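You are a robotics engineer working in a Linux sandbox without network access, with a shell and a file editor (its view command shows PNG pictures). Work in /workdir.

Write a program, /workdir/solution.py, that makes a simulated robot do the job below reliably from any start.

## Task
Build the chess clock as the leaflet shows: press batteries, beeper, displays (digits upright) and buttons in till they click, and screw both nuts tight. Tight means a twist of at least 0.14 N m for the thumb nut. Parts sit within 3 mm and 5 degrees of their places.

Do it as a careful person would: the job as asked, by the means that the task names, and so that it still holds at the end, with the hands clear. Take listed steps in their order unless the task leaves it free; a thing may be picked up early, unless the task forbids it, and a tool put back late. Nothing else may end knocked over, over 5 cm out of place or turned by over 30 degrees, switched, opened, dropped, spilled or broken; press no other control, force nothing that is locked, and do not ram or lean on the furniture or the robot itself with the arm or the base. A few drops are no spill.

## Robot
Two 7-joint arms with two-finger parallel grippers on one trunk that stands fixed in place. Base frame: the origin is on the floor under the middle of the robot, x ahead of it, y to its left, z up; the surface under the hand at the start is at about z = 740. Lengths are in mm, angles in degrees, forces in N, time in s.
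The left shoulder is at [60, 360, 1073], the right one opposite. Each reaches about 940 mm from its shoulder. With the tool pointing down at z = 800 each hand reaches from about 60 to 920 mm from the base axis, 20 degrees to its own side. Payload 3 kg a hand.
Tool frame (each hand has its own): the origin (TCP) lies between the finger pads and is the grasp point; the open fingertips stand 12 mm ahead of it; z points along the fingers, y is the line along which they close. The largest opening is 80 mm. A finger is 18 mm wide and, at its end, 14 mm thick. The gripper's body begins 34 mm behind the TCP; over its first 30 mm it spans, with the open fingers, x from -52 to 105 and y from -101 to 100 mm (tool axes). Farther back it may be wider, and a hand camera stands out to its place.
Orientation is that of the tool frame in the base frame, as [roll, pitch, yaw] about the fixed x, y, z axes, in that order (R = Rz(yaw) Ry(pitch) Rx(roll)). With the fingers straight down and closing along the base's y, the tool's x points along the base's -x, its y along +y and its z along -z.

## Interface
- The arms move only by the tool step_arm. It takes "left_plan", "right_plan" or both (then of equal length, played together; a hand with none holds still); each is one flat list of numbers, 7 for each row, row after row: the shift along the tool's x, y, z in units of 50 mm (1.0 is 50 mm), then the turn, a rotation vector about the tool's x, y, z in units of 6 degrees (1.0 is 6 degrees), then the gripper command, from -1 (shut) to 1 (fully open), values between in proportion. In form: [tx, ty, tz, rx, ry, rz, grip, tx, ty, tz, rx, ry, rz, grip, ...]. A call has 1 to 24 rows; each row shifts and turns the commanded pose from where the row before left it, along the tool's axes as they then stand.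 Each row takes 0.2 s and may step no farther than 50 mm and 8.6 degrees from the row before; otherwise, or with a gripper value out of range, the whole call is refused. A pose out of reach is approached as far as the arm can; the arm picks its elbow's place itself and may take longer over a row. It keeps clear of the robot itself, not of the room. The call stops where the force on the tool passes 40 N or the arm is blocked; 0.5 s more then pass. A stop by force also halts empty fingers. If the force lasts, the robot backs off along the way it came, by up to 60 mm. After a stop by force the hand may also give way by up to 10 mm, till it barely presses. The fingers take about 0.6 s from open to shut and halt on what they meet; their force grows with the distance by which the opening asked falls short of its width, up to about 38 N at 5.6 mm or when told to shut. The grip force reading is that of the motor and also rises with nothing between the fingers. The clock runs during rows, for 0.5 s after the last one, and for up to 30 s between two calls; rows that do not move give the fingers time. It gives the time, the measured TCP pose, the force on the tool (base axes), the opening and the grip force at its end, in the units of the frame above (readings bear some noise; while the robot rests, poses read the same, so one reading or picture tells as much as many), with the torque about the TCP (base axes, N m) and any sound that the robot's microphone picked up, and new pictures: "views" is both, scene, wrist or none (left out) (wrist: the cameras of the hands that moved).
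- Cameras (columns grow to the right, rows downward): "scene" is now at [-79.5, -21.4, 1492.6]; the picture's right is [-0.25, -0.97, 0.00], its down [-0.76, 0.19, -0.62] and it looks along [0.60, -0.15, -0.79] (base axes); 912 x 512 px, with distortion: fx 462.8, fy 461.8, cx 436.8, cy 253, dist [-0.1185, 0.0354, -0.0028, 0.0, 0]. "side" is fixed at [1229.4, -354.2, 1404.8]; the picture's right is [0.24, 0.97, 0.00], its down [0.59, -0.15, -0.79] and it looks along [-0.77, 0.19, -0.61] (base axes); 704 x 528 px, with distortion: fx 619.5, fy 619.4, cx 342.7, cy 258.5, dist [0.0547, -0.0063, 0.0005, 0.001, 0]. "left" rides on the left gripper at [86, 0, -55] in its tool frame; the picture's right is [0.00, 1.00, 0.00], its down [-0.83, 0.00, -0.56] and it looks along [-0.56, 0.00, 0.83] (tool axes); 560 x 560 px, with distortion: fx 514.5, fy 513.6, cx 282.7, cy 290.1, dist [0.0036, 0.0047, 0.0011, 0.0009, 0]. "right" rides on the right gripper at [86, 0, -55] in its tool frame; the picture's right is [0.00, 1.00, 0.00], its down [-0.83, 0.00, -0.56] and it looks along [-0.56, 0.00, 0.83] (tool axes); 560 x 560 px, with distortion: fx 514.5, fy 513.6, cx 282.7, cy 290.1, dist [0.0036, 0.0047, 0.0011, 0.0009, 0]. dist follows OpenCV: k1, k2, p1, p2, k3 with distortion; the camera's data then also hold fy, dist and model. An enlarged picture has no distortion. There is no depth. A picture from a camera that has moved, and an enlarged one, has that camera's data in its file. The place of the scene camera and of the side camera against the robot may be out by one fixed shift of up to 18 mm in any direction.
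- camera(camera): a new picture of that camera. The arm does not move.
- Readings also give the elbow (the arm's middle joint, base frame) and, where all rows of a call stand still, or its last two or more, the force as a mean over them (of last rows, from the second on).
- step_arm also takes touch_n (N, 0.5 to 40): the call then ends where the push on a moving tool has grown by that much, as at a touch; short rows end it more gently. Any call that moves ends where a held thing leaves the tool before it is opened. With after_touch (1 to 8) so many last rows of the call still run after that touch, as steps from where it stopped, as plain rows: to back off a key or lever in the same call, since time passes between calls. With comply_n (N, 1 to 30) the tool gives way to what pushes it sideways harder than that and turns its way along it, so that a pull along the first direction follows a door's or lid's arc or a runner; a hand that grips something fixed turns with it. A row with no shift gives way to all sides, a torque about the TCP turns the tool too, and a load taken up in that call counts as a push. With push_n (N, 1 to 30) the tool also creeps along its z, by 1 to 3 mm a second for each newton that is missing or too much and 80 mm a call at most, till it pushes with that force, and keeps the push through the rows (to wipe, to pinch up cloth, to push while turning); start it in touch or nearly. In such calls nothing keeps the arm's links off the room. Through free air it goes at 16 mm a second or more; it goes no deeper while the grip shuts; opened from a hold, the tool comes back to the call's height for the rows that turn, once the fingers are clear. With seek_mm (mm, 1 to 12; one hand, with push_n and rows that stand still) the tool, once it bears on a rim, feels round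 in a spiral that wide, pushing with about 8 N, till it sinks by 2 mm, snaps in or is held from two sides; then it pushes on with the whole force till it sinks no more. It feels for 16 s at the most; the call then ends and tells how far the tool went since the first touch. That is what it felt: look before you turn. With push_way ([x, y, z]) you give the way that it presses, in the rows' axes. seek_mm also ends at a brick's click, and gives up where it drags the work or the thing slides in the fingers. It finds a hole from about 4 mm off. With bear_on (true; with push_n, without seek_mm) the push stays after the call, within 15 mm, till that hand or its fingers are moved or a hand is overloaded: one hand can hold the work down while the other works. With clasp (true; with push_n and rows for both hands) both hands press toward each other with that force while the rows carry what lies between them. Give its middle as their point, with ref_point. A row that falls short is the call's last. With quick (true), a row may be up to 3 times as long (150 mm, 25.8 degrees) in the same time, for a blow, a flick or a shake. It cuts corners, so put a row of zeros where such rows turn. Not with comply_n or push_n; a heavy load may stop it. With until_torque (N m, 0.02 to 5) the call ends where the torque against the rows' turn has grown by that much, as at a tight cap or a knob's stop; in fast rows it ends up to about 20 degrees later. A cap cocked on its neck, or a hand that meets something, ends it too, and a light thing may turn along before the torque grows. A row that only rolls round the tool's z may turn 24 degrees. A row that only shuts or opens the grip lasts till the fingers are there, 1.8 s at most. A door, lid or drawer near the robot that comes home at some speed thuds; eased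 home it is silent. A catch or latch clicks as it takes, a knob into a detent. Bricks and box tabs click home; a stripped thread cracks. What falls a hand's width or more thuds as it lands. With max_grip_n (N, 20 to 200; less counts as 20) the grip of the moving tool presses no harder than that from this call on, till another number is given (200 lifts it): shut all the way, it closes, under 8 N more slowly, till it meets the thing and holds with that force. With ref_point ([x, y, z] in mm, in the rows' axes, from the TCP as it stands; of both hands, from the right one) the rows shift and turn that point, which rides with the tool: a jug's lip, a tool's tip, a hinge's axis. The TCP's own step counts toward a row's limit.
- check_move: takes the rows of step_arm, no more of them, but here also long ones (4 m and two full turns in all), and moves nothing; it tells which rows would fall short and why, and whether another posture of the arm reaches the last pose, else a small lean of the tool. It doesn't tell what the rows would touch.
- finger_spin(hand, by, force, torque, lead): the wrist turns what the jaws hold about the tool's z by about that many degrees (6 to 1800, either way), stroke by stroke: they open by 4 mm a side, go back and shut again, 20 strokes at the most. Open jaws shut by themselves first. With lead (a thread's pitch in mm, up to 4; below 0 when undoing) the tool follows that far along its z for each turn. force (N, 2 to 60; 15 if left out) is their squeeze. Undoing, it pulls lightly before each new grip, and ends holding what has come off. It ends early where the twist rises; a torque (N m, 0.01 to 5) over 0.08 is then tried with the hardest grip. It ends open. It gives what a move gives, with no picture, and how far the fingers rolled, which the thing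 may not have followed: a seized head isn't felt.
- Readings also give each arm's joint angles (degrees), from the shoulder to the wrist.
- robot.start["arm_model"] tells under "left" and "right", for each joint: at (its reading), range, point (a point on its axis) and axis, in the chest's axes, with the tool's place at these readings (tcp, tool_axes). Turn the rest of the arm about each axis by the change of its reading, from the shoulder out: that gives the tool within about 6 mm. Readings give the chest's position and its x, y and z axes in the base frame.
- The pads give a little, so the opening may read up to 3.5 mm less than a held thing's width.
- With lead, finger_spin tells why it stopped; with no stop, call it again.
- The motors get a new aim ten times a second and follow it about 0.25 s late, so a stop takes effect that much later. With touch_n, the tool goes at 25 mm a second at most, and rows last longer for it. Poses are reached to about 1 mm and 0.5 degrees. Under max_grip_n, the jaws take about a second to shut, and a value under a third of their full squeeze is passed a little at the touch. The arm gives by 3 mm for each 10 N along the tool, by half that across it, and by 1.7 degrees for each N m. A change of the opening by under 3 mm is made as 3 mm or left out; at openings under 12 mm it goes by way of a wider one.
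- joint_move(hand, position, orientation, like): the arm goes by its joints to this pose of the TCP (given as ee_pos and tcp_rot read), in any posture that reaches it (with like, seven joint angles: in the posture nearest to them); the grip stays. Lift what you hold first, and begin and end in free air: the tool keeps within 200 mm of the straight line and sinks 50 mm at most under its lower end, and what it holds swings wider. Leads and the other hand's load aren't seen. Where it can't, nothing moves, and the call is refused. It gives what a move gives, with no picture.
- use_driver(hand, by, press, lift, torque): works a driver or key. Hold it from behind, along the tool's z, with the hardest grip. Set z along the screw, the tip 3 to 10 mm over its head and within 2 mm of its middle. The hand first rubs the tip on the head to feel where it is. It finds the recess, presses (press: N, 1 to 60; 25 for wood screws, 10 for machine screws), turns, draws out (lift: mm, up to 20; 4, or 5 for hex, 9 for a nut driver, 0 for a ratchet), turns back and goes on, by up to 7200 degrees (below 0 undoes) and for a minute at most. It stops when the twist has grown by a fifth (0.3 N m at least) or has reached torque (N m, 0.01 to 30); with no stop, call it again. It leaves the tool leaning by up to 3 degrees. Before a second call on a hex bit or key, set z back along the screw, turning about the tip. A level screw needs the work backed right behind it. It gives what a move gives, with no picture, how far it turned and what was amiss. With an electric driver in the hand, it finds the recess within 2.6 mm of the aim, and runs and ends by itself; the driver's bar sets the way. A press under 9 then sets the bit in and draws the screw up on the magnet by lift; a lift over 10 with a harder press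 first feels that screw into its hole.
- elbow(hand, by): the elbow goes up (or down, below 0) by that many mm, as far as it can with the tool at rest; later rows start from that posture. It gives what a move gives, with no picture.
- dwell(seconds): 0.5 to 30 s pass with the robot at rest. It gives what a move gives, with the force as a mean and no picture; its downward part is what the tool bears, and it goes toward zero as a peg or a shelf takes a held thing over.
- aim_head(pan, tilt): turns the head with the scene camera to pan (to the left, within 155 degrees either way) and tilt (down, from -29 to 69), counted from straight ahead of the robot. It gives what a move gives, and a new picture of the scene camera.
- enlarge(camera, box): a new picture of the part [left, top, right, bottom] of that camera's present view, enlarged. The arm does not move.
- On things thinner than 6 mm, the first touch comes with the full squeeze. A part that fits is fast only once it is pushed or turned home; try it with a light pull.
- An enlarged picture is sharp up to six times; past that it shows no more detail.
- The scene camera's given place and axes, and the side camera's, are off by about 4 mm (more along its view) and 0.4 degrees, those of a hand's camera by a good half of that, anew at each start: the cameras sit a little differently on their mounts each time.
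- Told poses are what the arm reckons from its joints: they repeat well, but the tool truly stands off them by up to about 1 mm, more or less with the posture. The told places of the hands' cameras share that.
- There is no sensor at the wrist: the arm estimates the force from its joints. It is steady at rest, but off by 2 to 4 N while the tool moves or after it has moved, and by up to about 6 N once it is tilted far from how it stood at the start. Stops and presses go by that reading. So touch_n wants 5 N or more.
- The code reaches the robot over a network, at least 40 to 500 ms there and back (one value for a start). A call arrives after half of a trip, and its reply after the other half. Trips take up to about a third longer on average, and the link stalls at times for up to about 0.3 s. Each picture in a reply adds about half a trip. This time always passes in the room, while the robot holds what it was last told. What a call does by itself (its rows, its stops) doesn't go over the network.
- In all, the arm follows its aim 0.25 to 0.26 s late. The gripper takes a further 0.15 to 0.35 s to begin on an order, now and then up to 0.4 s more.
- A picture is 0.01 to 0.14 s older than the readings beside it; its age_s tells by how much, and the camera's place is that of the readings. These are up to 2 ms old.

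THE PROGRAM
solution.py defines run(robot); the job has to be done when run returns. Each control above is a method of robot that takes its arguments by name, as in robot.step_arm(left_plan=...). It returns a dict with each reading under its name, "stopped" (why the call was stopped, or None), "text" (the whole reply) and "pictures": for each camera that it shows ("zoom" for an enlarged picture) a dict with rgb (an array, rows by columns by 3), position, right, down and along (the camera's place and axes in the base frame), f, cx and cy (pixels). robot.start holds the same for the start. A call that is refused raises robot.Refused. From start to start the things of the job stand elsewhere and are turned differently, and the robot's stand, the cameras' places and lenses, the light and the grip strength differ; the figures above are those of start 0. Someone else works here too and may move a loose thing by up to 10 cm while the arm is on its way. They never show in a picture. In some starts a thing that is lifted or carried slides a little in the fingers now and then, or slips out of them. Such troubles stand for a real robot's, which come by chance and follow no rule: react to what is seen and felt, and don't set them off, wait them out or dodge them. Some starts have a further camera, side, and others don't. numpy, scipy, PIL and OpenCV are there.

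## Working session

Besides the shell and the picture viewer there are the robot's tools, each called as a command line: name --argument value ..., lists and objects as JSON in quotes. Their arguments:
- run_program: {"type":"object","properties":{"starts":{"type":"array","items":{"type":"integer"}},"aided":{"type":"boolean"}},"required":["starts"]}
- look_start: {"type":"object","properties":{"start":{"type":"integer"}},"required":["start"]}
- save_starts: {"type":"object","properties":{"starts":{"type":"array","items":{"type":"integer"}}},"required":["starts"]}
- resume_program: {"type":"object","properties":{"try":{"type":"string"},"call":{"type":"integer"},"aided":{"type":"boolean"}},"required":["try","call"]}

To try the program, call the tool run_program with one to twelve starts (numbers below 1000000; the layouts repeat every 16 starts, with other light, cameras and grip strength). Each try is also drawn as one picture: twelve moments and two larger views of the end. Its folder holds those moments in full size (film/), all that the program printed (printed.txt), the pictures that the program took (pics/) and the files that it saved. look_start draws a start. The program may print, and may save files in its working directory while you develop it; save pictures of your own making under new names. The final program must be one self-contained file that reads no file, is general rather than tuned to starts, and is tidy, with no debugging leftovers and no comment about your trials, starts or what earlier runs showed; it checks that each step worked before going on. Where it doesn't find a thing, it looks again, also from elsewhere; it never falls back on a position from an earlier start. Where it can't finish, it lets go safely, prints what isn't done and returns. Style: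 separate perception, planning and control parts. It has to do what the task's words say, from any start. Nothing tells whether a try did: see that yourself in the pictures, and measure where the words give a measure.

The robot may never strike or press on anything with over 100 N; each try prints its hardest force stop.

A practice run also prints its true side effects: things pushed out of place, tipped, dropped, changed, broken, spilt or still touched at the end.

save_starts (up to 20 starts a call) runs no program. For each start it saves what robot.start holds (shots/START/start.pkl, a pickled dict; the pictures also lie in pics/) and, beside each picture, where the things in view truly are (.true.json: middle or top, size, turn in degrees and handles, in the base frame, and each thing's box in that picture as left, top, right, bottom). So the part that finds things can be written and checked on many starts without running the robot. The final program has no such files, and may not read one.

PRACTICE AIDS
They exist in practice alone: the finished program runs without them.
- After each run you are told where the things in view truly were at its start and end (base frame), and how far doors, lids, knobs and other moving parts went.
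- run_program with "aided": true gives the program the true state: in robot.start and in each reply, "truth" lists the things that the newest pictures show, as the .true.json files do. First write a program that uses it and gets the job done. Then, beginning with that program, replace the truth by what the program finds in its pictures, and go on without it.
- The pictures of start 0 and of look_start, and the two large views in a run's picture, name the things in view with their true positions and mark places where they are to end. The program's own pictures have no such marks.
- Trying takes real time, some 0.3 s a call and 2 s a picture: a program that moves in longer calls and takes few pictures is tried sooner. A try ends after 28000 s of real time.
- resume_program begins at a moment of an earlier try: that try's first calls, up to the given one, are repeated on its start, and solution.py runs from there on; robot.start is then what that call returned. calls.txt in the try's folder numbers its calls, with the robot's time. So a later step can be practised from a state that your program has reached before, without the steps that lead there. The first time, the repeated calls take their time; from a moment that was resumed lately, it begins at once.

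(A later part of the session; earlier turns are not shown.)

```bash
cd /workdir; cmp solution.py tmp/final_v18.py && echo same; ls; ls -d */082* 2>/dev/null; cat tmp/j69.py | head -60; cat dev/m.py
```

```text
same
d0000_m.pkl
d0763_m.pkl
d0923_m.pkl
dev
o0000_m_battery.jpg
o0763_m_white_plunger.jpg
o0923_m_black_plunger.jpg
pics
runs
shots
solution.py
src
start0
tmp
runs/082_start2094
runs/082_start2095
runs/082_start2096
runs/082_start2097
runs/082_start2100
runs/082_start2102
runs/082_start2103
runs/082_start2104
runs/082_start2107
runs/082_start2109
runs/082_start2114
runs/082_start2115
import numpy as np
N=['board','rocker','cover','white','black','bat','bat','beeper','disp','disp','btn','btn','btn','btn','nut']
T={'board':[(0,-14,770)],'rocker':[(0,34,770)],'cover':[(0,0,780)],'white':[(-50,34,793.5)],'black':[(50,34,793.5)],'bat':[(-40,-14,755),(40,-14,755)],'beeper':[(0,-14,753)],'disp':[(-42,-2,773),(42,-2,773)],'btn':[(x,-32,777) for x in(-39,-13,13,39)],'nut':[(-73,-32,788),(73,-32,788)]}
D="""2044 657 70 2|658 56 770 2|656 103 770 2|657 70 780 2|607 103 794|707 105 793|697 57 755 -178|617 54 755 -178|657 56 753|699 69 773 2|615 67 773 2|697 39 777|619 37 777|645 38 777|671 39 777|731 40 788
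2045 634 38 -91|620 38 770 -91|667 37 770 -91|634 38 780 -91|670 87 794|668 -12 793|619 -2 755 89|621 78 755 89|620 38 753|631 -5 773 -91|633 79 773 -91|602 25 777|603 77 777|601 -1 777|602 51 777|601 -35 788
2046 635 64 9|637 50 770 9|630 97 770 -171|636 64 780 9|582 91 794|680 106 793|598 44 755 9|677 56 755 9|637 50 753|594 55 773 9|677 68 773 9|627 30 777|601 26 777|653 34 777|678 38 777|568 22 788
2047 671 13 -177|670 27 770 -177|672 -20 770 -177|671 14 780 -177|722 -18 794|623 -22 793|630 25 755 2|710 29 755 3|670 27 753|629 13 773 -177|713 17 773 -177|656 44 777|630 43 777|708 47 777|682 46 777|596 41 788
2048 694 -84 90|709 -84 770 90|661 -84 770 -90|695 -83 780 90|661 -133 794|662 -33 793|708 -124 755 90|708 -44 755 90|708 -84 753|696 -126 773 90|697 -42 773 90|727 -123 777|727 -45 777|727 -71 777|727 -97 777|727 -11 788
2049 531 -37 -176|530 -22 770 -175|534 -70 770 -176|532 -36 780 -176|584 -65 794|485 -73 793|490 -26 755 5|570 -20 755 4|530 -23 753|573 -31 773 -175|489 -38 773 -175|568 -1 777|516 -5 777|542 -3 777|490 -8 777|601 1 788
2050 594 -35 -91|579 -34 770 -91|628 -35 770 -91|594 -34 780 -91|629 17 793|628 -84 794|579 -74 755 89|580 6 755 89|580 -34 753|592 8 773 -90|591 -76 773 -91|561 -72 777|561 -20 777|561 -46 777|562 6 777|563 39 788
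2051 619 -15 -180|619 -1 770 180|619 -48 770 180|618 -14 780 180|668 -48 794|568 -48 793|659 -1 755 0|579 -1 755 0|619 -1 753|577 -13 773 180|661 -13 773 180|606 17 777|632 17 777|658 17 777|580 17 777|546 17 788
2068 604 -30 -88|590 -30 770 -88|638 -28 770 -88|604 -30 780 -88|637 21 794|641 -79 793|591 -70 755 -88|588 10 755 92|590 -30 753|604 -72 773 -88|600 12 773 -88|573 -70 777|570 8 777|572 -44 777|571 -18 777|575 -104 788
2069 582 -99 -88|569 -100 770 -88|616 -99 770 -88|583 -100 780 -89|615 -49 794|617 -149 793|567 -60 755 91|569 -140 755 91|568 -100 753|582 -141 773 -88|580 -57 773 -88|551 -113 777|550 -87 777|550 -61 777|552 -139 777|552 -173 788
2070 515 -151 -76|501 -154 770 -77|547 -142 770 -76|515 -150 780 -76|537 -94 794|561 -191 793|491 -115 755 104|510 -193 755 -76|501 -154 753|523 -192 773 -77|503 -110 773 -77|493 -196 777|475 -120 777|481 -145 777|487 -170 777|466 -87 788
2073 653 -67 77|667 -71 770 77|620 -60 770 -103|653 -67 780 77|609 -108 794|632 -10 793|657 -110 755 77|676 -32 755 77|666 -71 753|664 -27 773 77|646 -109 773 77|693 -37 777|675 -113 777|687 -62 777|681 -87 777|701 -4 788"""
for l in D.split('\n'):
    P=[[float(x) for x in s.split()] for s in l.split('|')]; st,cx,cy,a=P[0]; r=np.radians(a); R=np.array([[np.cos(r),np.sin(r)],[-np.sin(r),np.cos(r)]]); w=[]
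    for n,p in zip(N,P[1:]):
        q=np.r_[R@(np.array(p[:2])-[cx,cy]),p[2]]; per={'bat':180,'rocker':180}.get(n,360)
        w.append((round(float(min(np.linalg.norm(q-t) for t in T[n])),1),abs((p[3]-a+per/2)%per-per/2) if len(p)>3 else 0,n))
    print(int(st),max(w),'worst turn',max(x[1] for x in w))
import sys,cv2,glob,numpy as np
# m.py height width files... : flow montage into tmp/a.png
H,Wd=int(sys.argv[1]),int(sys.argv[2]); rows=[[]]
for f in sys.argv[3:]:
    i=cv2.imread(f); i=cv2.resize(i,(i.shape[1]*H//i.shape[0],H),interpolation=cv2.INTER_AREA); cv2.putText(i,f.split('/')[-1][:-4],(3,14),0,.5,(0,255,0),1)
    if sum(x.shape[1] for x in rows[-1])+i.shape[1]>Wd and rows[-1]: rows.append([])
    rows[-1].append(i)
rows=[np.hstack(r) for r in rows]; w=max(r.shape[1] for r in rows)
cv2.imwrite('/workdir/tmp/a.png',np.vstack([np.pad(r,((0,0),(0,w-r.shape[1]),(0,0))) for r in rows]))
```

```bash
cd /workdir; ls runs/082_start2104 runs/082_start2104/film | head -50; tail -5 runs/082_start2104/printed.txt; grep -n "force\|stop" runs/082_start2096/calls.txt | head -20; cat runs/082_start2096/printed.txt | tail -30
```

```text
runs/082_start2104:
calls.txt
film
film.png
pics
printed.txt
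solution.py

runs/082_start2104/film:
00_0s.png
01_85s.png
02_143s.png
03_201s.png
04_320s.png
05_460s.png
06_705s.png
07_977s.png
08_1201s.png
09_1407s.png
10_1760s.png
11_2043s.png
Setback: the rocker bar cannot be put in as it is held.
The chess clock is built.
The chess clock is built.
```

```bash
cd /workdir; python - <<'E'
import cv2,glob,numpy as np
for f in sorted(glob.glob('runs/082_*/film.png')):
    print(f,cv2.imread(f).shape)
E
head -c 1500 runs/082_start2096/calls.txt; echo; wc -l runs/082_start2096/calls.txt; grep -ci "stopped" runs/082_start2096/calls.txt
```

```text
runs/082_start2094/film.png (1000, 1280, 3)
runs/082_start2095/film.png (1000, 1280, 3)
runs/082_start2096/film.png (1000, 1280, 3)
runs/082_start2097/film.png (1000, 1280, 3)
runs/082_start2100/film.png (1000, 1280, 3)
runs/082_start2102/film.png (1000, 1280, 3)
runs/082_start2103/film.png (1000, 1280, 3)
runs/082_start2104/film.png (1000, 1280, 3)
runs/082_start2107/film.png (1000, 1280, 3)
runs/082_start2109/film.png (1000, 1280, 3)
runs/082_start2114/film.png (1000, 1280, 3)
runs/082_start2115/film.png (1000, 1280, 3)
1 3.1 s step_arm
2 4.2 s step_arm
3 7.2 s step_arm
4 9.1 s step_arm
5 10.4 s aim_head
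6 10.7 s enlarge
7 11.0 s enlarge
8 11.3 s enlarge
9 11.6 s enlarge
10 11.9 s enlarge
11 12.2 s enlarge
12 36.2 s step_arm
13 37.4 s step_arm
14 37.6 s camera
15 40.0 s step_arm
16 41.2 s step_arm
17 41.4 s camera
18 45.0 s step_arm
19 46.2 s step_arm
20 46.4 s camera
21 52.0 s step_arm
22 53.2 s step_arm
23 54.3 s step_arm
24 54.5 s camera
25 59.0 s step_arm
26 60.1 s step_arm
27 60.4 s camera
28 64.0 s step_arm
29 65.1 s step_arm
30 65.3 s camera
31 87.5 s step_arm
32 88.5 s step_arm
33 92.6 s step_arm
34 93.7 s step_arm
35 93.9 s camera
36 97.9 s step_arm
37 99.0 s step_arm
38 99.3 s camera
39 104.5 s step_arm
40 105.6 s step_arm
41 105.8 s camera
42 110.2 s step_arm
43 111.3 s step_arm
44 111.6 s camera
45 113.8 s step_arm
46 114.7 s step_arm
47 115.0 s camera
48 120.4 s step_arm
49 121.5 s step_arm
50 126.2 s step_arm
51 127.3 s step_arm
52 127.5 s enlarge
53 128.9 s step_arm
54 129.1 s enlarge
55 130.5 s step_arm
56 130.7 s enlarge
57 132.7 s step_arm
58 134.0 s step_arm
59 134.2 s enlarge
60 136.2 s step_arm
61 138.1 s step_arm
62 139.9 s step_arm
63 141.6 s step_arm
64 142.9 s step_arm
65 144.4 s step_arm
66 147.2 s step_arm
67 148.9 s step_arm
68 149.2 s enlarge
69 149.6 s enlarge
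70 151.6 s step_arm
71 151.8 s enlarge
72 152.2 s camera
73 153.5 s step_arm
74 155.4 s step_arm
75 157.2 s step_arm
76 160.6 s step_arm
77 163.4 s step_arm
78 164.5 s step_arm
79 166.2 s step_arm
80 169.8
836 runs/082_start2096/calls.txt
0
```

View /workdir/runs/082_start2104/film.png

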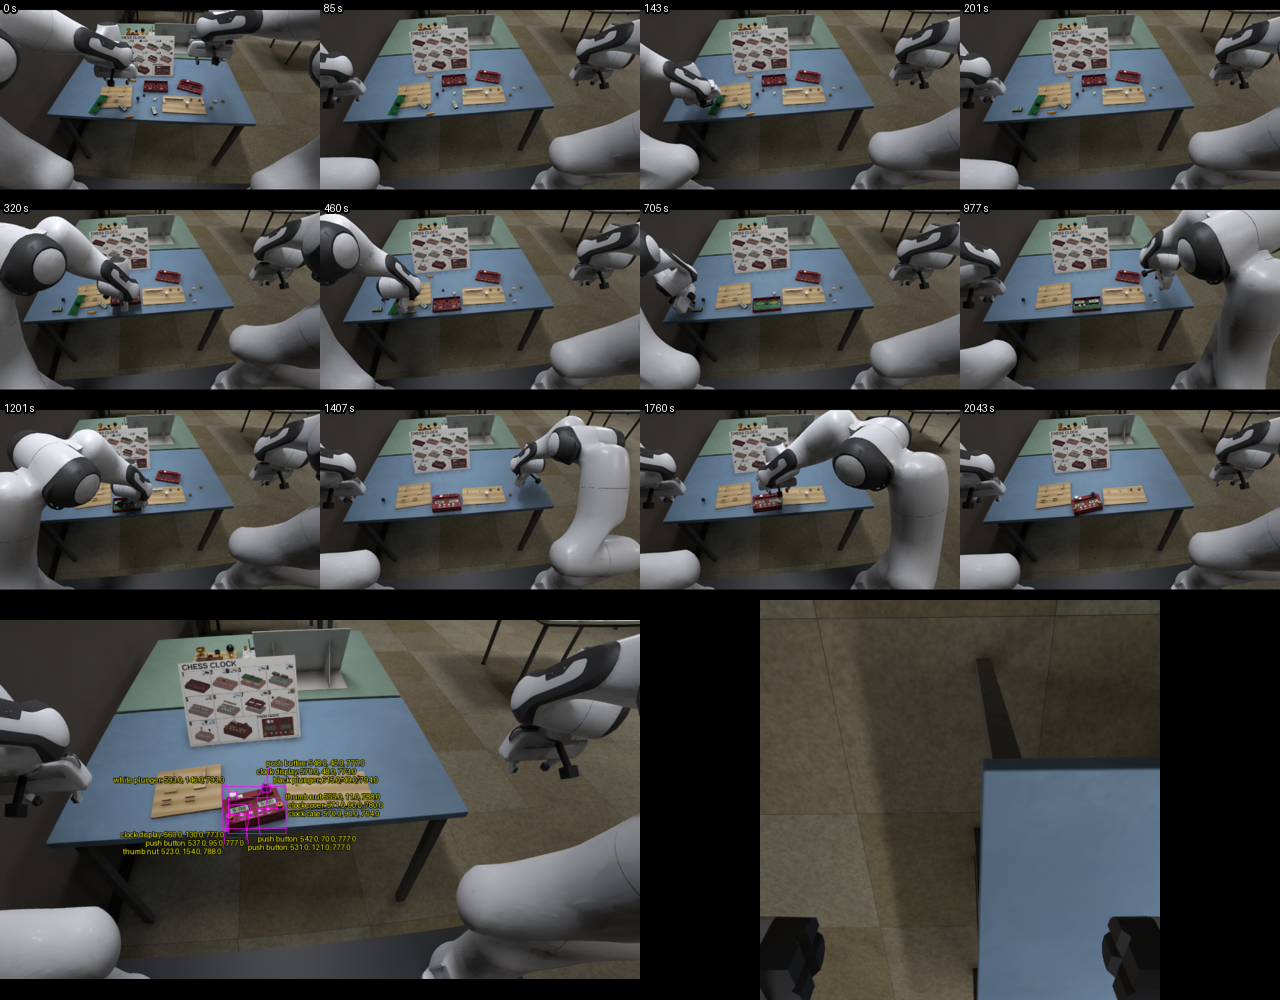

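```bash
cd /workdir; cat tmp/pl.py; ls runs/082_start2104/pics | grep -v json | wc -l; for d in runs/082_*; do ls $d/pics | grep -v json | tail -3 | tr '\n' ' '; echo $d; done; awk '$2>380 && $2<680' runs/082_start2104/calls.txt | grep -v step_arm | tr '\n' ';'; ls runs/082_start2104/pics | grep -v json | sed -n 40,110p | tr '\n' ' '
```

```text
import glob,json,os,sys
run,a,b=sys.argv[1],int(sys.argv[2]),int(sys.argv[3])
fs=sorted(glob.glob(f'runs/{run}/pics/*.json'),key=lambda f:int(os.path.basename(f).split('_')[0]))
for f in fs:
    n=int(os.path.basename(f).split('_')[0]); p=[round(v) for v in json.load(open(f))['position']]
    if a<=n<=b and (p[2]<1400 or 'scene' in f): print(os.path.basename(f)[:-5],*p,end=' | ')
256
871_right.png 881_right.png 883_zoom.png runs/082_start2094
891_right.png 902_zoom.png 904_right.png runs/082_start2095
881_right.png 891_zoom.png 893_right.png runs/082_start2096
914_right.png 924_zoom.png 926_right.png runs/082_start2097
943_right.png 953_zoom.png 955_zoom.png runs/082_start2100
959_right.png 970_zoom.png 972_zoom.png runs/082_start2102
978_zoom.png 987_zoom.png 997_right.png runs/082_start2103
979_zoom.png 988_zoom.png 999_zoom.png runs/082_start2104
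993_right.png 995_zoom.png 996_zoom.png runs/082_start2107
971_zoom.png 980_left.png 990_left.png runs/082_start2109
996_zoom.png 997_zoom.png 999_zoom.png runs/082_start2114
991_right.png 993_zoom.png 996_zoom.png runs/082_start2115
192 387.4 s camera;195 393.1 s camera;198 398.0 s camera;201 401.8 s camera;206 412.8 s camera;209 418.3 s joint_move;211 419.8 s camera;214 424.6 s camera;218 432.6 s camera;221 438.3 s camera;224 443.2 s camera;229 455.2 s enlarge;231 456.7 s enlarge;233 458.3 s enlarge;236 461.5 s enlarge;245 478.0 s enlarge;246 478.4 s enlarge;248 480.6 s enlarge;249 480.9 s camera;261 503.4 s enlarge;263 504.9 s enlarge;265 506.4 s enlarge;268 509.8 s enlarge;277 526.7 s enlarge;285 543.0 s enlarge;287 544.5 s enlarge;289 546.2 s enlarge;292 549.5 s enlarge;302 568.1 s enlarge;303 568.4 s enlarge;305 570.6 s enlarge;306 571.0 s camera;316 589.8 s enlarge;318 591.3 s enlarge;320 592.9 s enlarge;323 596.9 s enlarge;332 610.5 s enlarge;333 610.9 s camera;335 612.9 s enlarge;336 613.3 s camera;351 641.1 s camera;353 643.0 s enlarge;355 644.5 s enlarge;358 648.0 s camera;367 663.5 s camera;368 664.0 s enlarge;370 666.2 s camera;371 666.8 s camera;101_zoom.png 1030_right.png 1032_zoom.png 1037_zoom.png 1039_zoom.png 1041_zoom.png 1044_zoom.png 1054_zoom.png 1055_zoom.png 1057_zoom.png 1058_left.png 1068_zoom.png 1070_left.png 112_zoom.png 114_zoom.png 116_zoom.png 120_zoom.png 130_zoom.png 142_zoom.png 144_zoom.png 146_zoom.png 149_zoom.png 160_zoom.png 169_left.png 171_zoom.png 173_zoom.png 177_left.png 186_left.png 194_scene.png 195_zoom.png 196_zoom.png 197_zoom.png 198_zoom.png 199_zoom.png 200_zoom.png 201_zoom.png 202_zoom.png 203_zoom.png 204_zoom.png 205_zoom.png 206_zoom.png 210_left.png 213_left.png 216_left.png 220_left.png 224_left.png 227_left.png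 230_left.png 236_right.png 241_right.png 244_right.png 248_right.png 252_right.png 255_right.png 260_zoom.png 262_zoom.png 264_zoom.png 268_zoom.png 277_zoom.png 278_zoom.png 280_zoom.png 281_left.png 294_zoom.png 296_zoom.png 298_zoom.png 301_zoom.png 311_zoom.png 320_zoom.png 322_zoom.png 324_zoom.png 327_zoom.png 
```

```bash
cd /workdir; python tmp/pl.py 082_start2104 325 410; echo; P=runs/082_start2104/pics; python dev/m.py 300 1500 $(ls $P/*.png | awk -F'/' '{split($NF,a,"_"); if (a[1]+0>=335 && a[1]+0<=405) print}' | sort -V); cp tmp/a.png tmp/b2104.png
python - <<'E'
import cv2,glob,numpy as np
T=[]
for f in sorted(glob.glob('/workdir/runs/082_*/film.png')):
    i=cv2.imread(f)[620:980,0:640].copy(); cv2.putText(i,f.split('/')[-2][-4:],(5,20),0,.7,(0,255,0),2); T.append(i)
cv2.imwrite('/workdir/tmp/ends82.png',np.vstack([np.hstack(T[k:k+3]) for k in range(0,12,3)]))
E
```

```text
327_zoom 698 574 875 | 337_zoom 664 138 948 | 338_zoom 664 138 948 | 341_zoom 565 136 850 | 342_left 565 136 850 | 352_zoom 669 192 965 | 354_zoom 712 217 965 | 356_zoom 624 166 965 | 359_zoom 668 191 878 | 369_zoom 624 177 911 | 370_left 624 177 912 | 372_zoom 564 175 845 | 373_left 564 175 845 | 389_left 615 475 972 | 391_zoom 663 462 976 | 393_zoom 566 488 968 | 396_left 622 497 873 | 405_left 490 188 966 | 406_zoom 490 188 966 | 408_left 492 88 882 | 409_left 492 88 882 | 
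```

View /workdir/tmp/b2104.png

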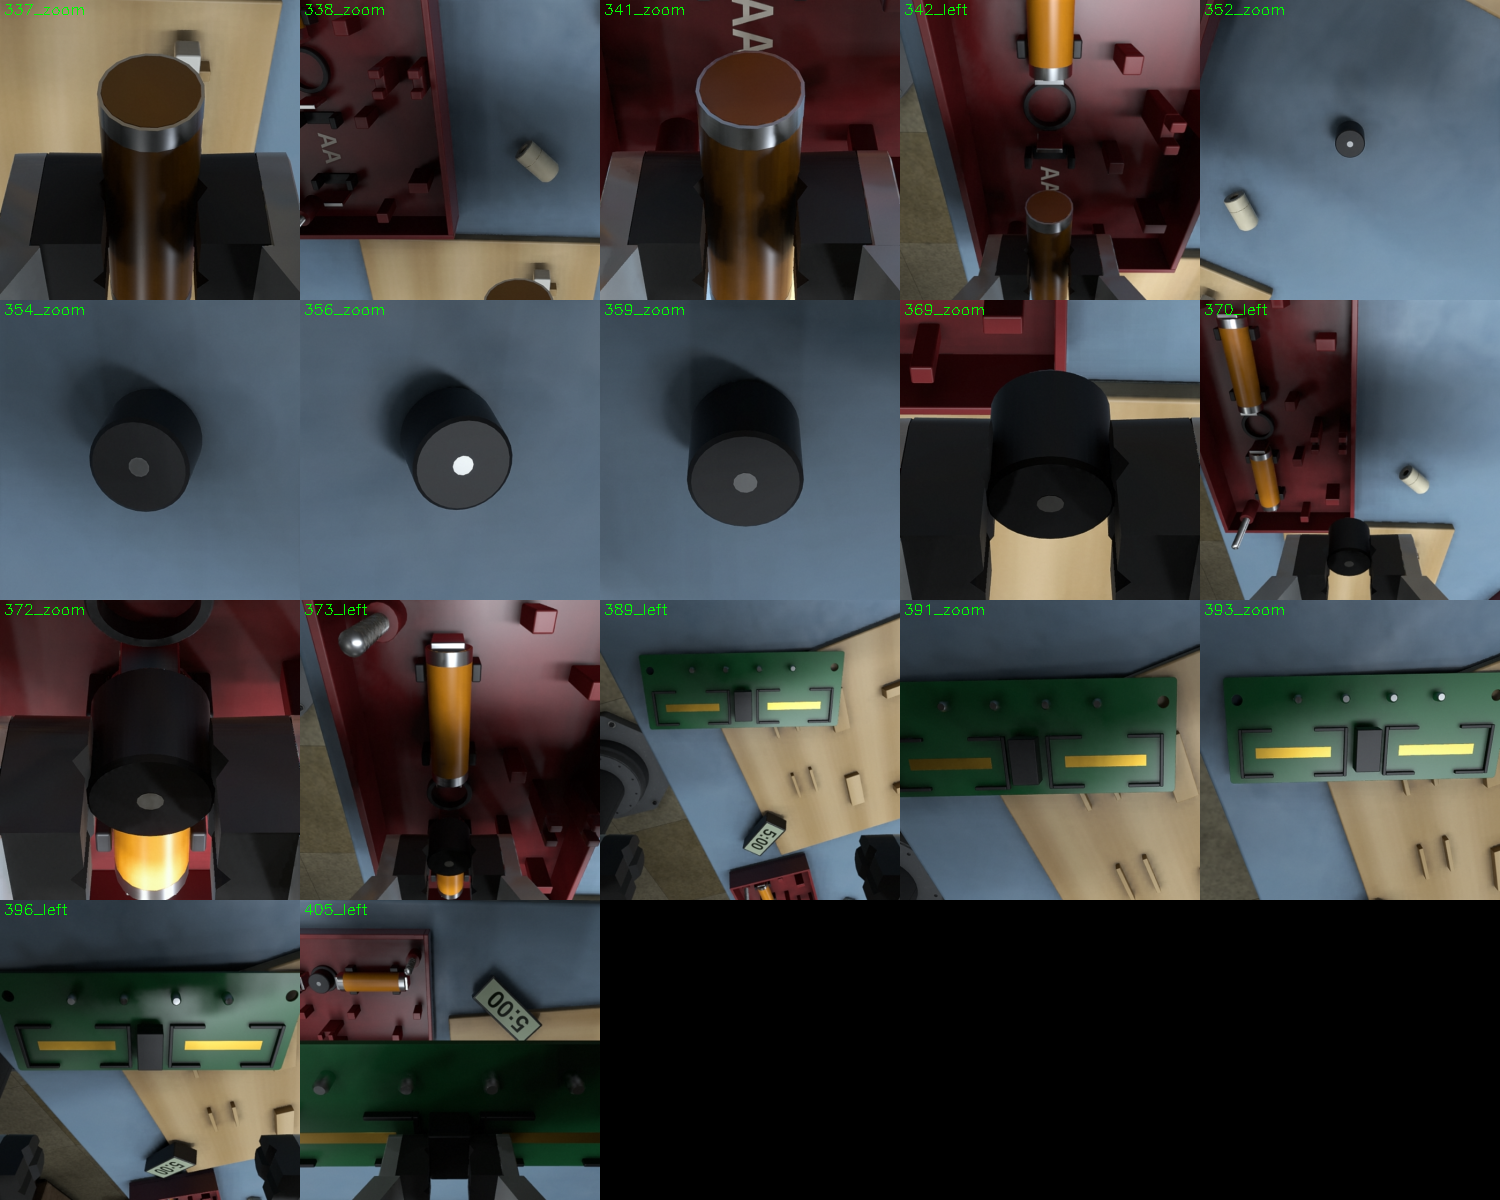

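View /workdir/tmp/ends82.png

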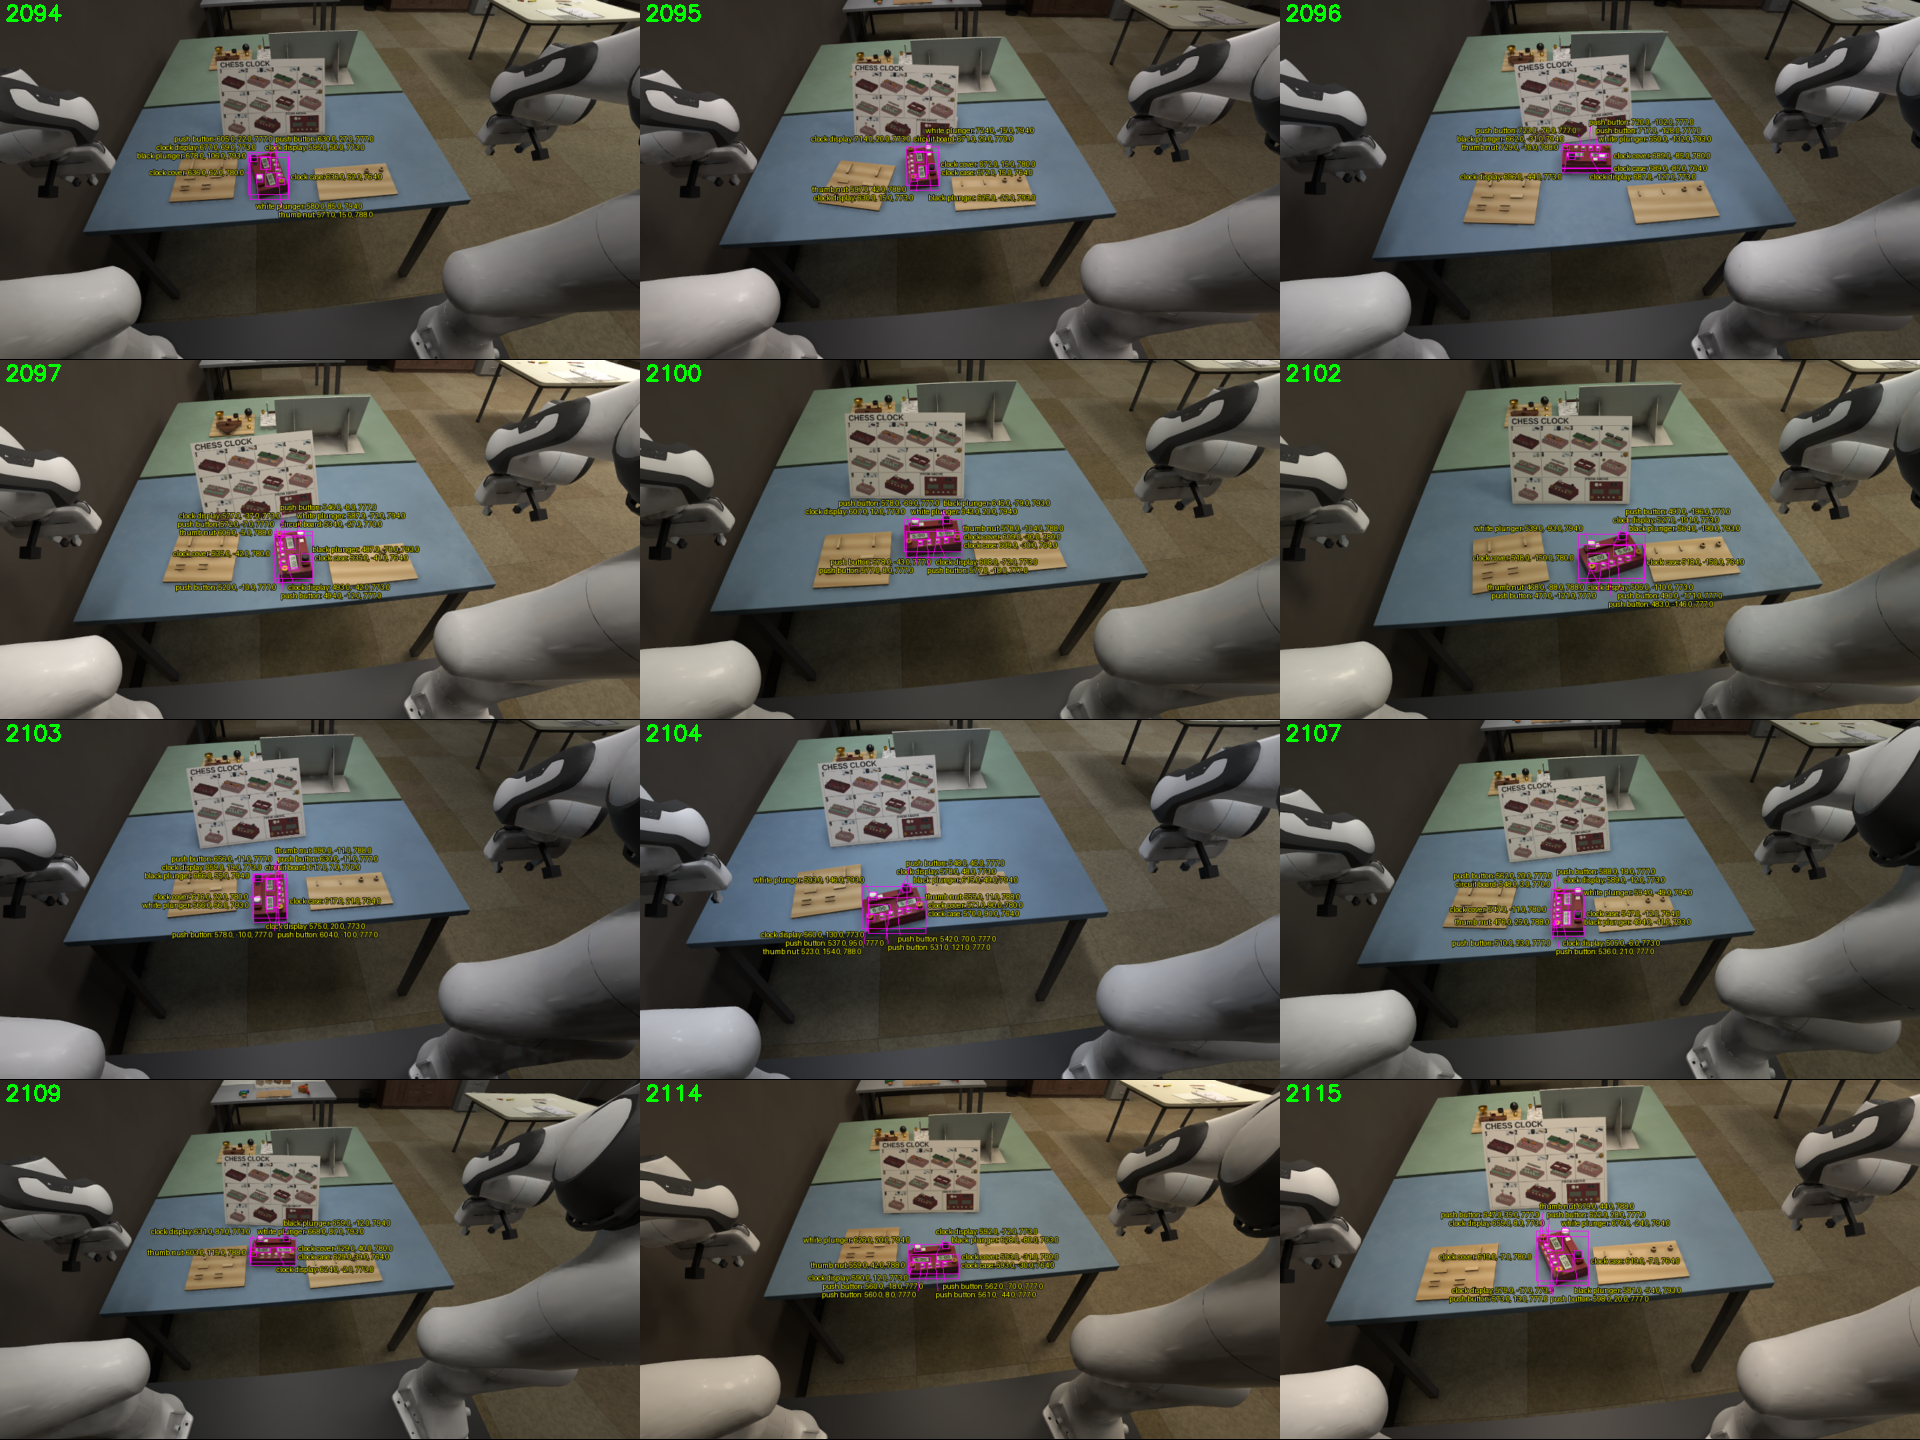

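```bash
cd /workdir; python -m py_compile solution.py && echo compiles; grep -nE "^\s*(import|from) " solution.py; grep -nE "\bopen\(|pickle|imread|imwrite|np\.load|truth|TODO|DEBUG" solution.py; cmp solution.py runs/082_start2104/solution.py && echo "same as the file that was run"; for d in runs/082_*; do echo "== $d"; cat $d/printed.txt; done
```

```text
compiles
8:import collections
9:import contextlib
10:import copy
11:import functools
12:import itertools
14:import cv2
15:import numpy as np
16:from scipy.spatial.transform import Rotation
same as the file that was run
== runs/082_start2094
The chess clock is built.
== runs/082_start2095
The chess clock is built.
== runs/082_start2096
The chess clock is built.
== runs/082_start2097
The chess clock is built.
== runs/082_start2100
The chess clock is built.
== runs/082_start2102
Setback: the fingers closed to 0.0 mm on the battery.
Setback: the right arm was stopped: stopped in row 20 (right hand): the held thing left the tool; the commanded pose is now the measured one.
The chess clock is built.
== runs/082_start2103
Setback: the cover does not go in.
The chess clock is built.
== runs/082_start2104
Setback: the rocker bar cannot be put in as it is held.
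The chess clock is built.
== runs/082_start2107
Setback: the button 2 cannot be put in as it is held.
Setback: the fingers closed to 0.0 mm on the button.
The chess clock is built.
== runs/082_start2109
Setback: the left arm was stopped: stopped in row 4 (left hand): the held thing left the tool; the commanded pose is now the measured one.
Setback: the fingers closed to 0.0 mm on the display.
Setback: the right arm was stopped: stopped in row 6 (right hand): the held thing left the tool; the commanded pose is now the measured one.
The chess clock is built.
== runs/082_start2114
Setback: the battery is not where it was.
Setback: the rocker bar cannot be put in as it is held.
The chess clock is built.
== runs/082_start2115
Setback: the right arm was stopped: stopped in row 4 (right hand): the held thing left the tool; the commanded pose is now the measured one.
Setback: the black plunger is not where it was.
The chess clock is built.
```

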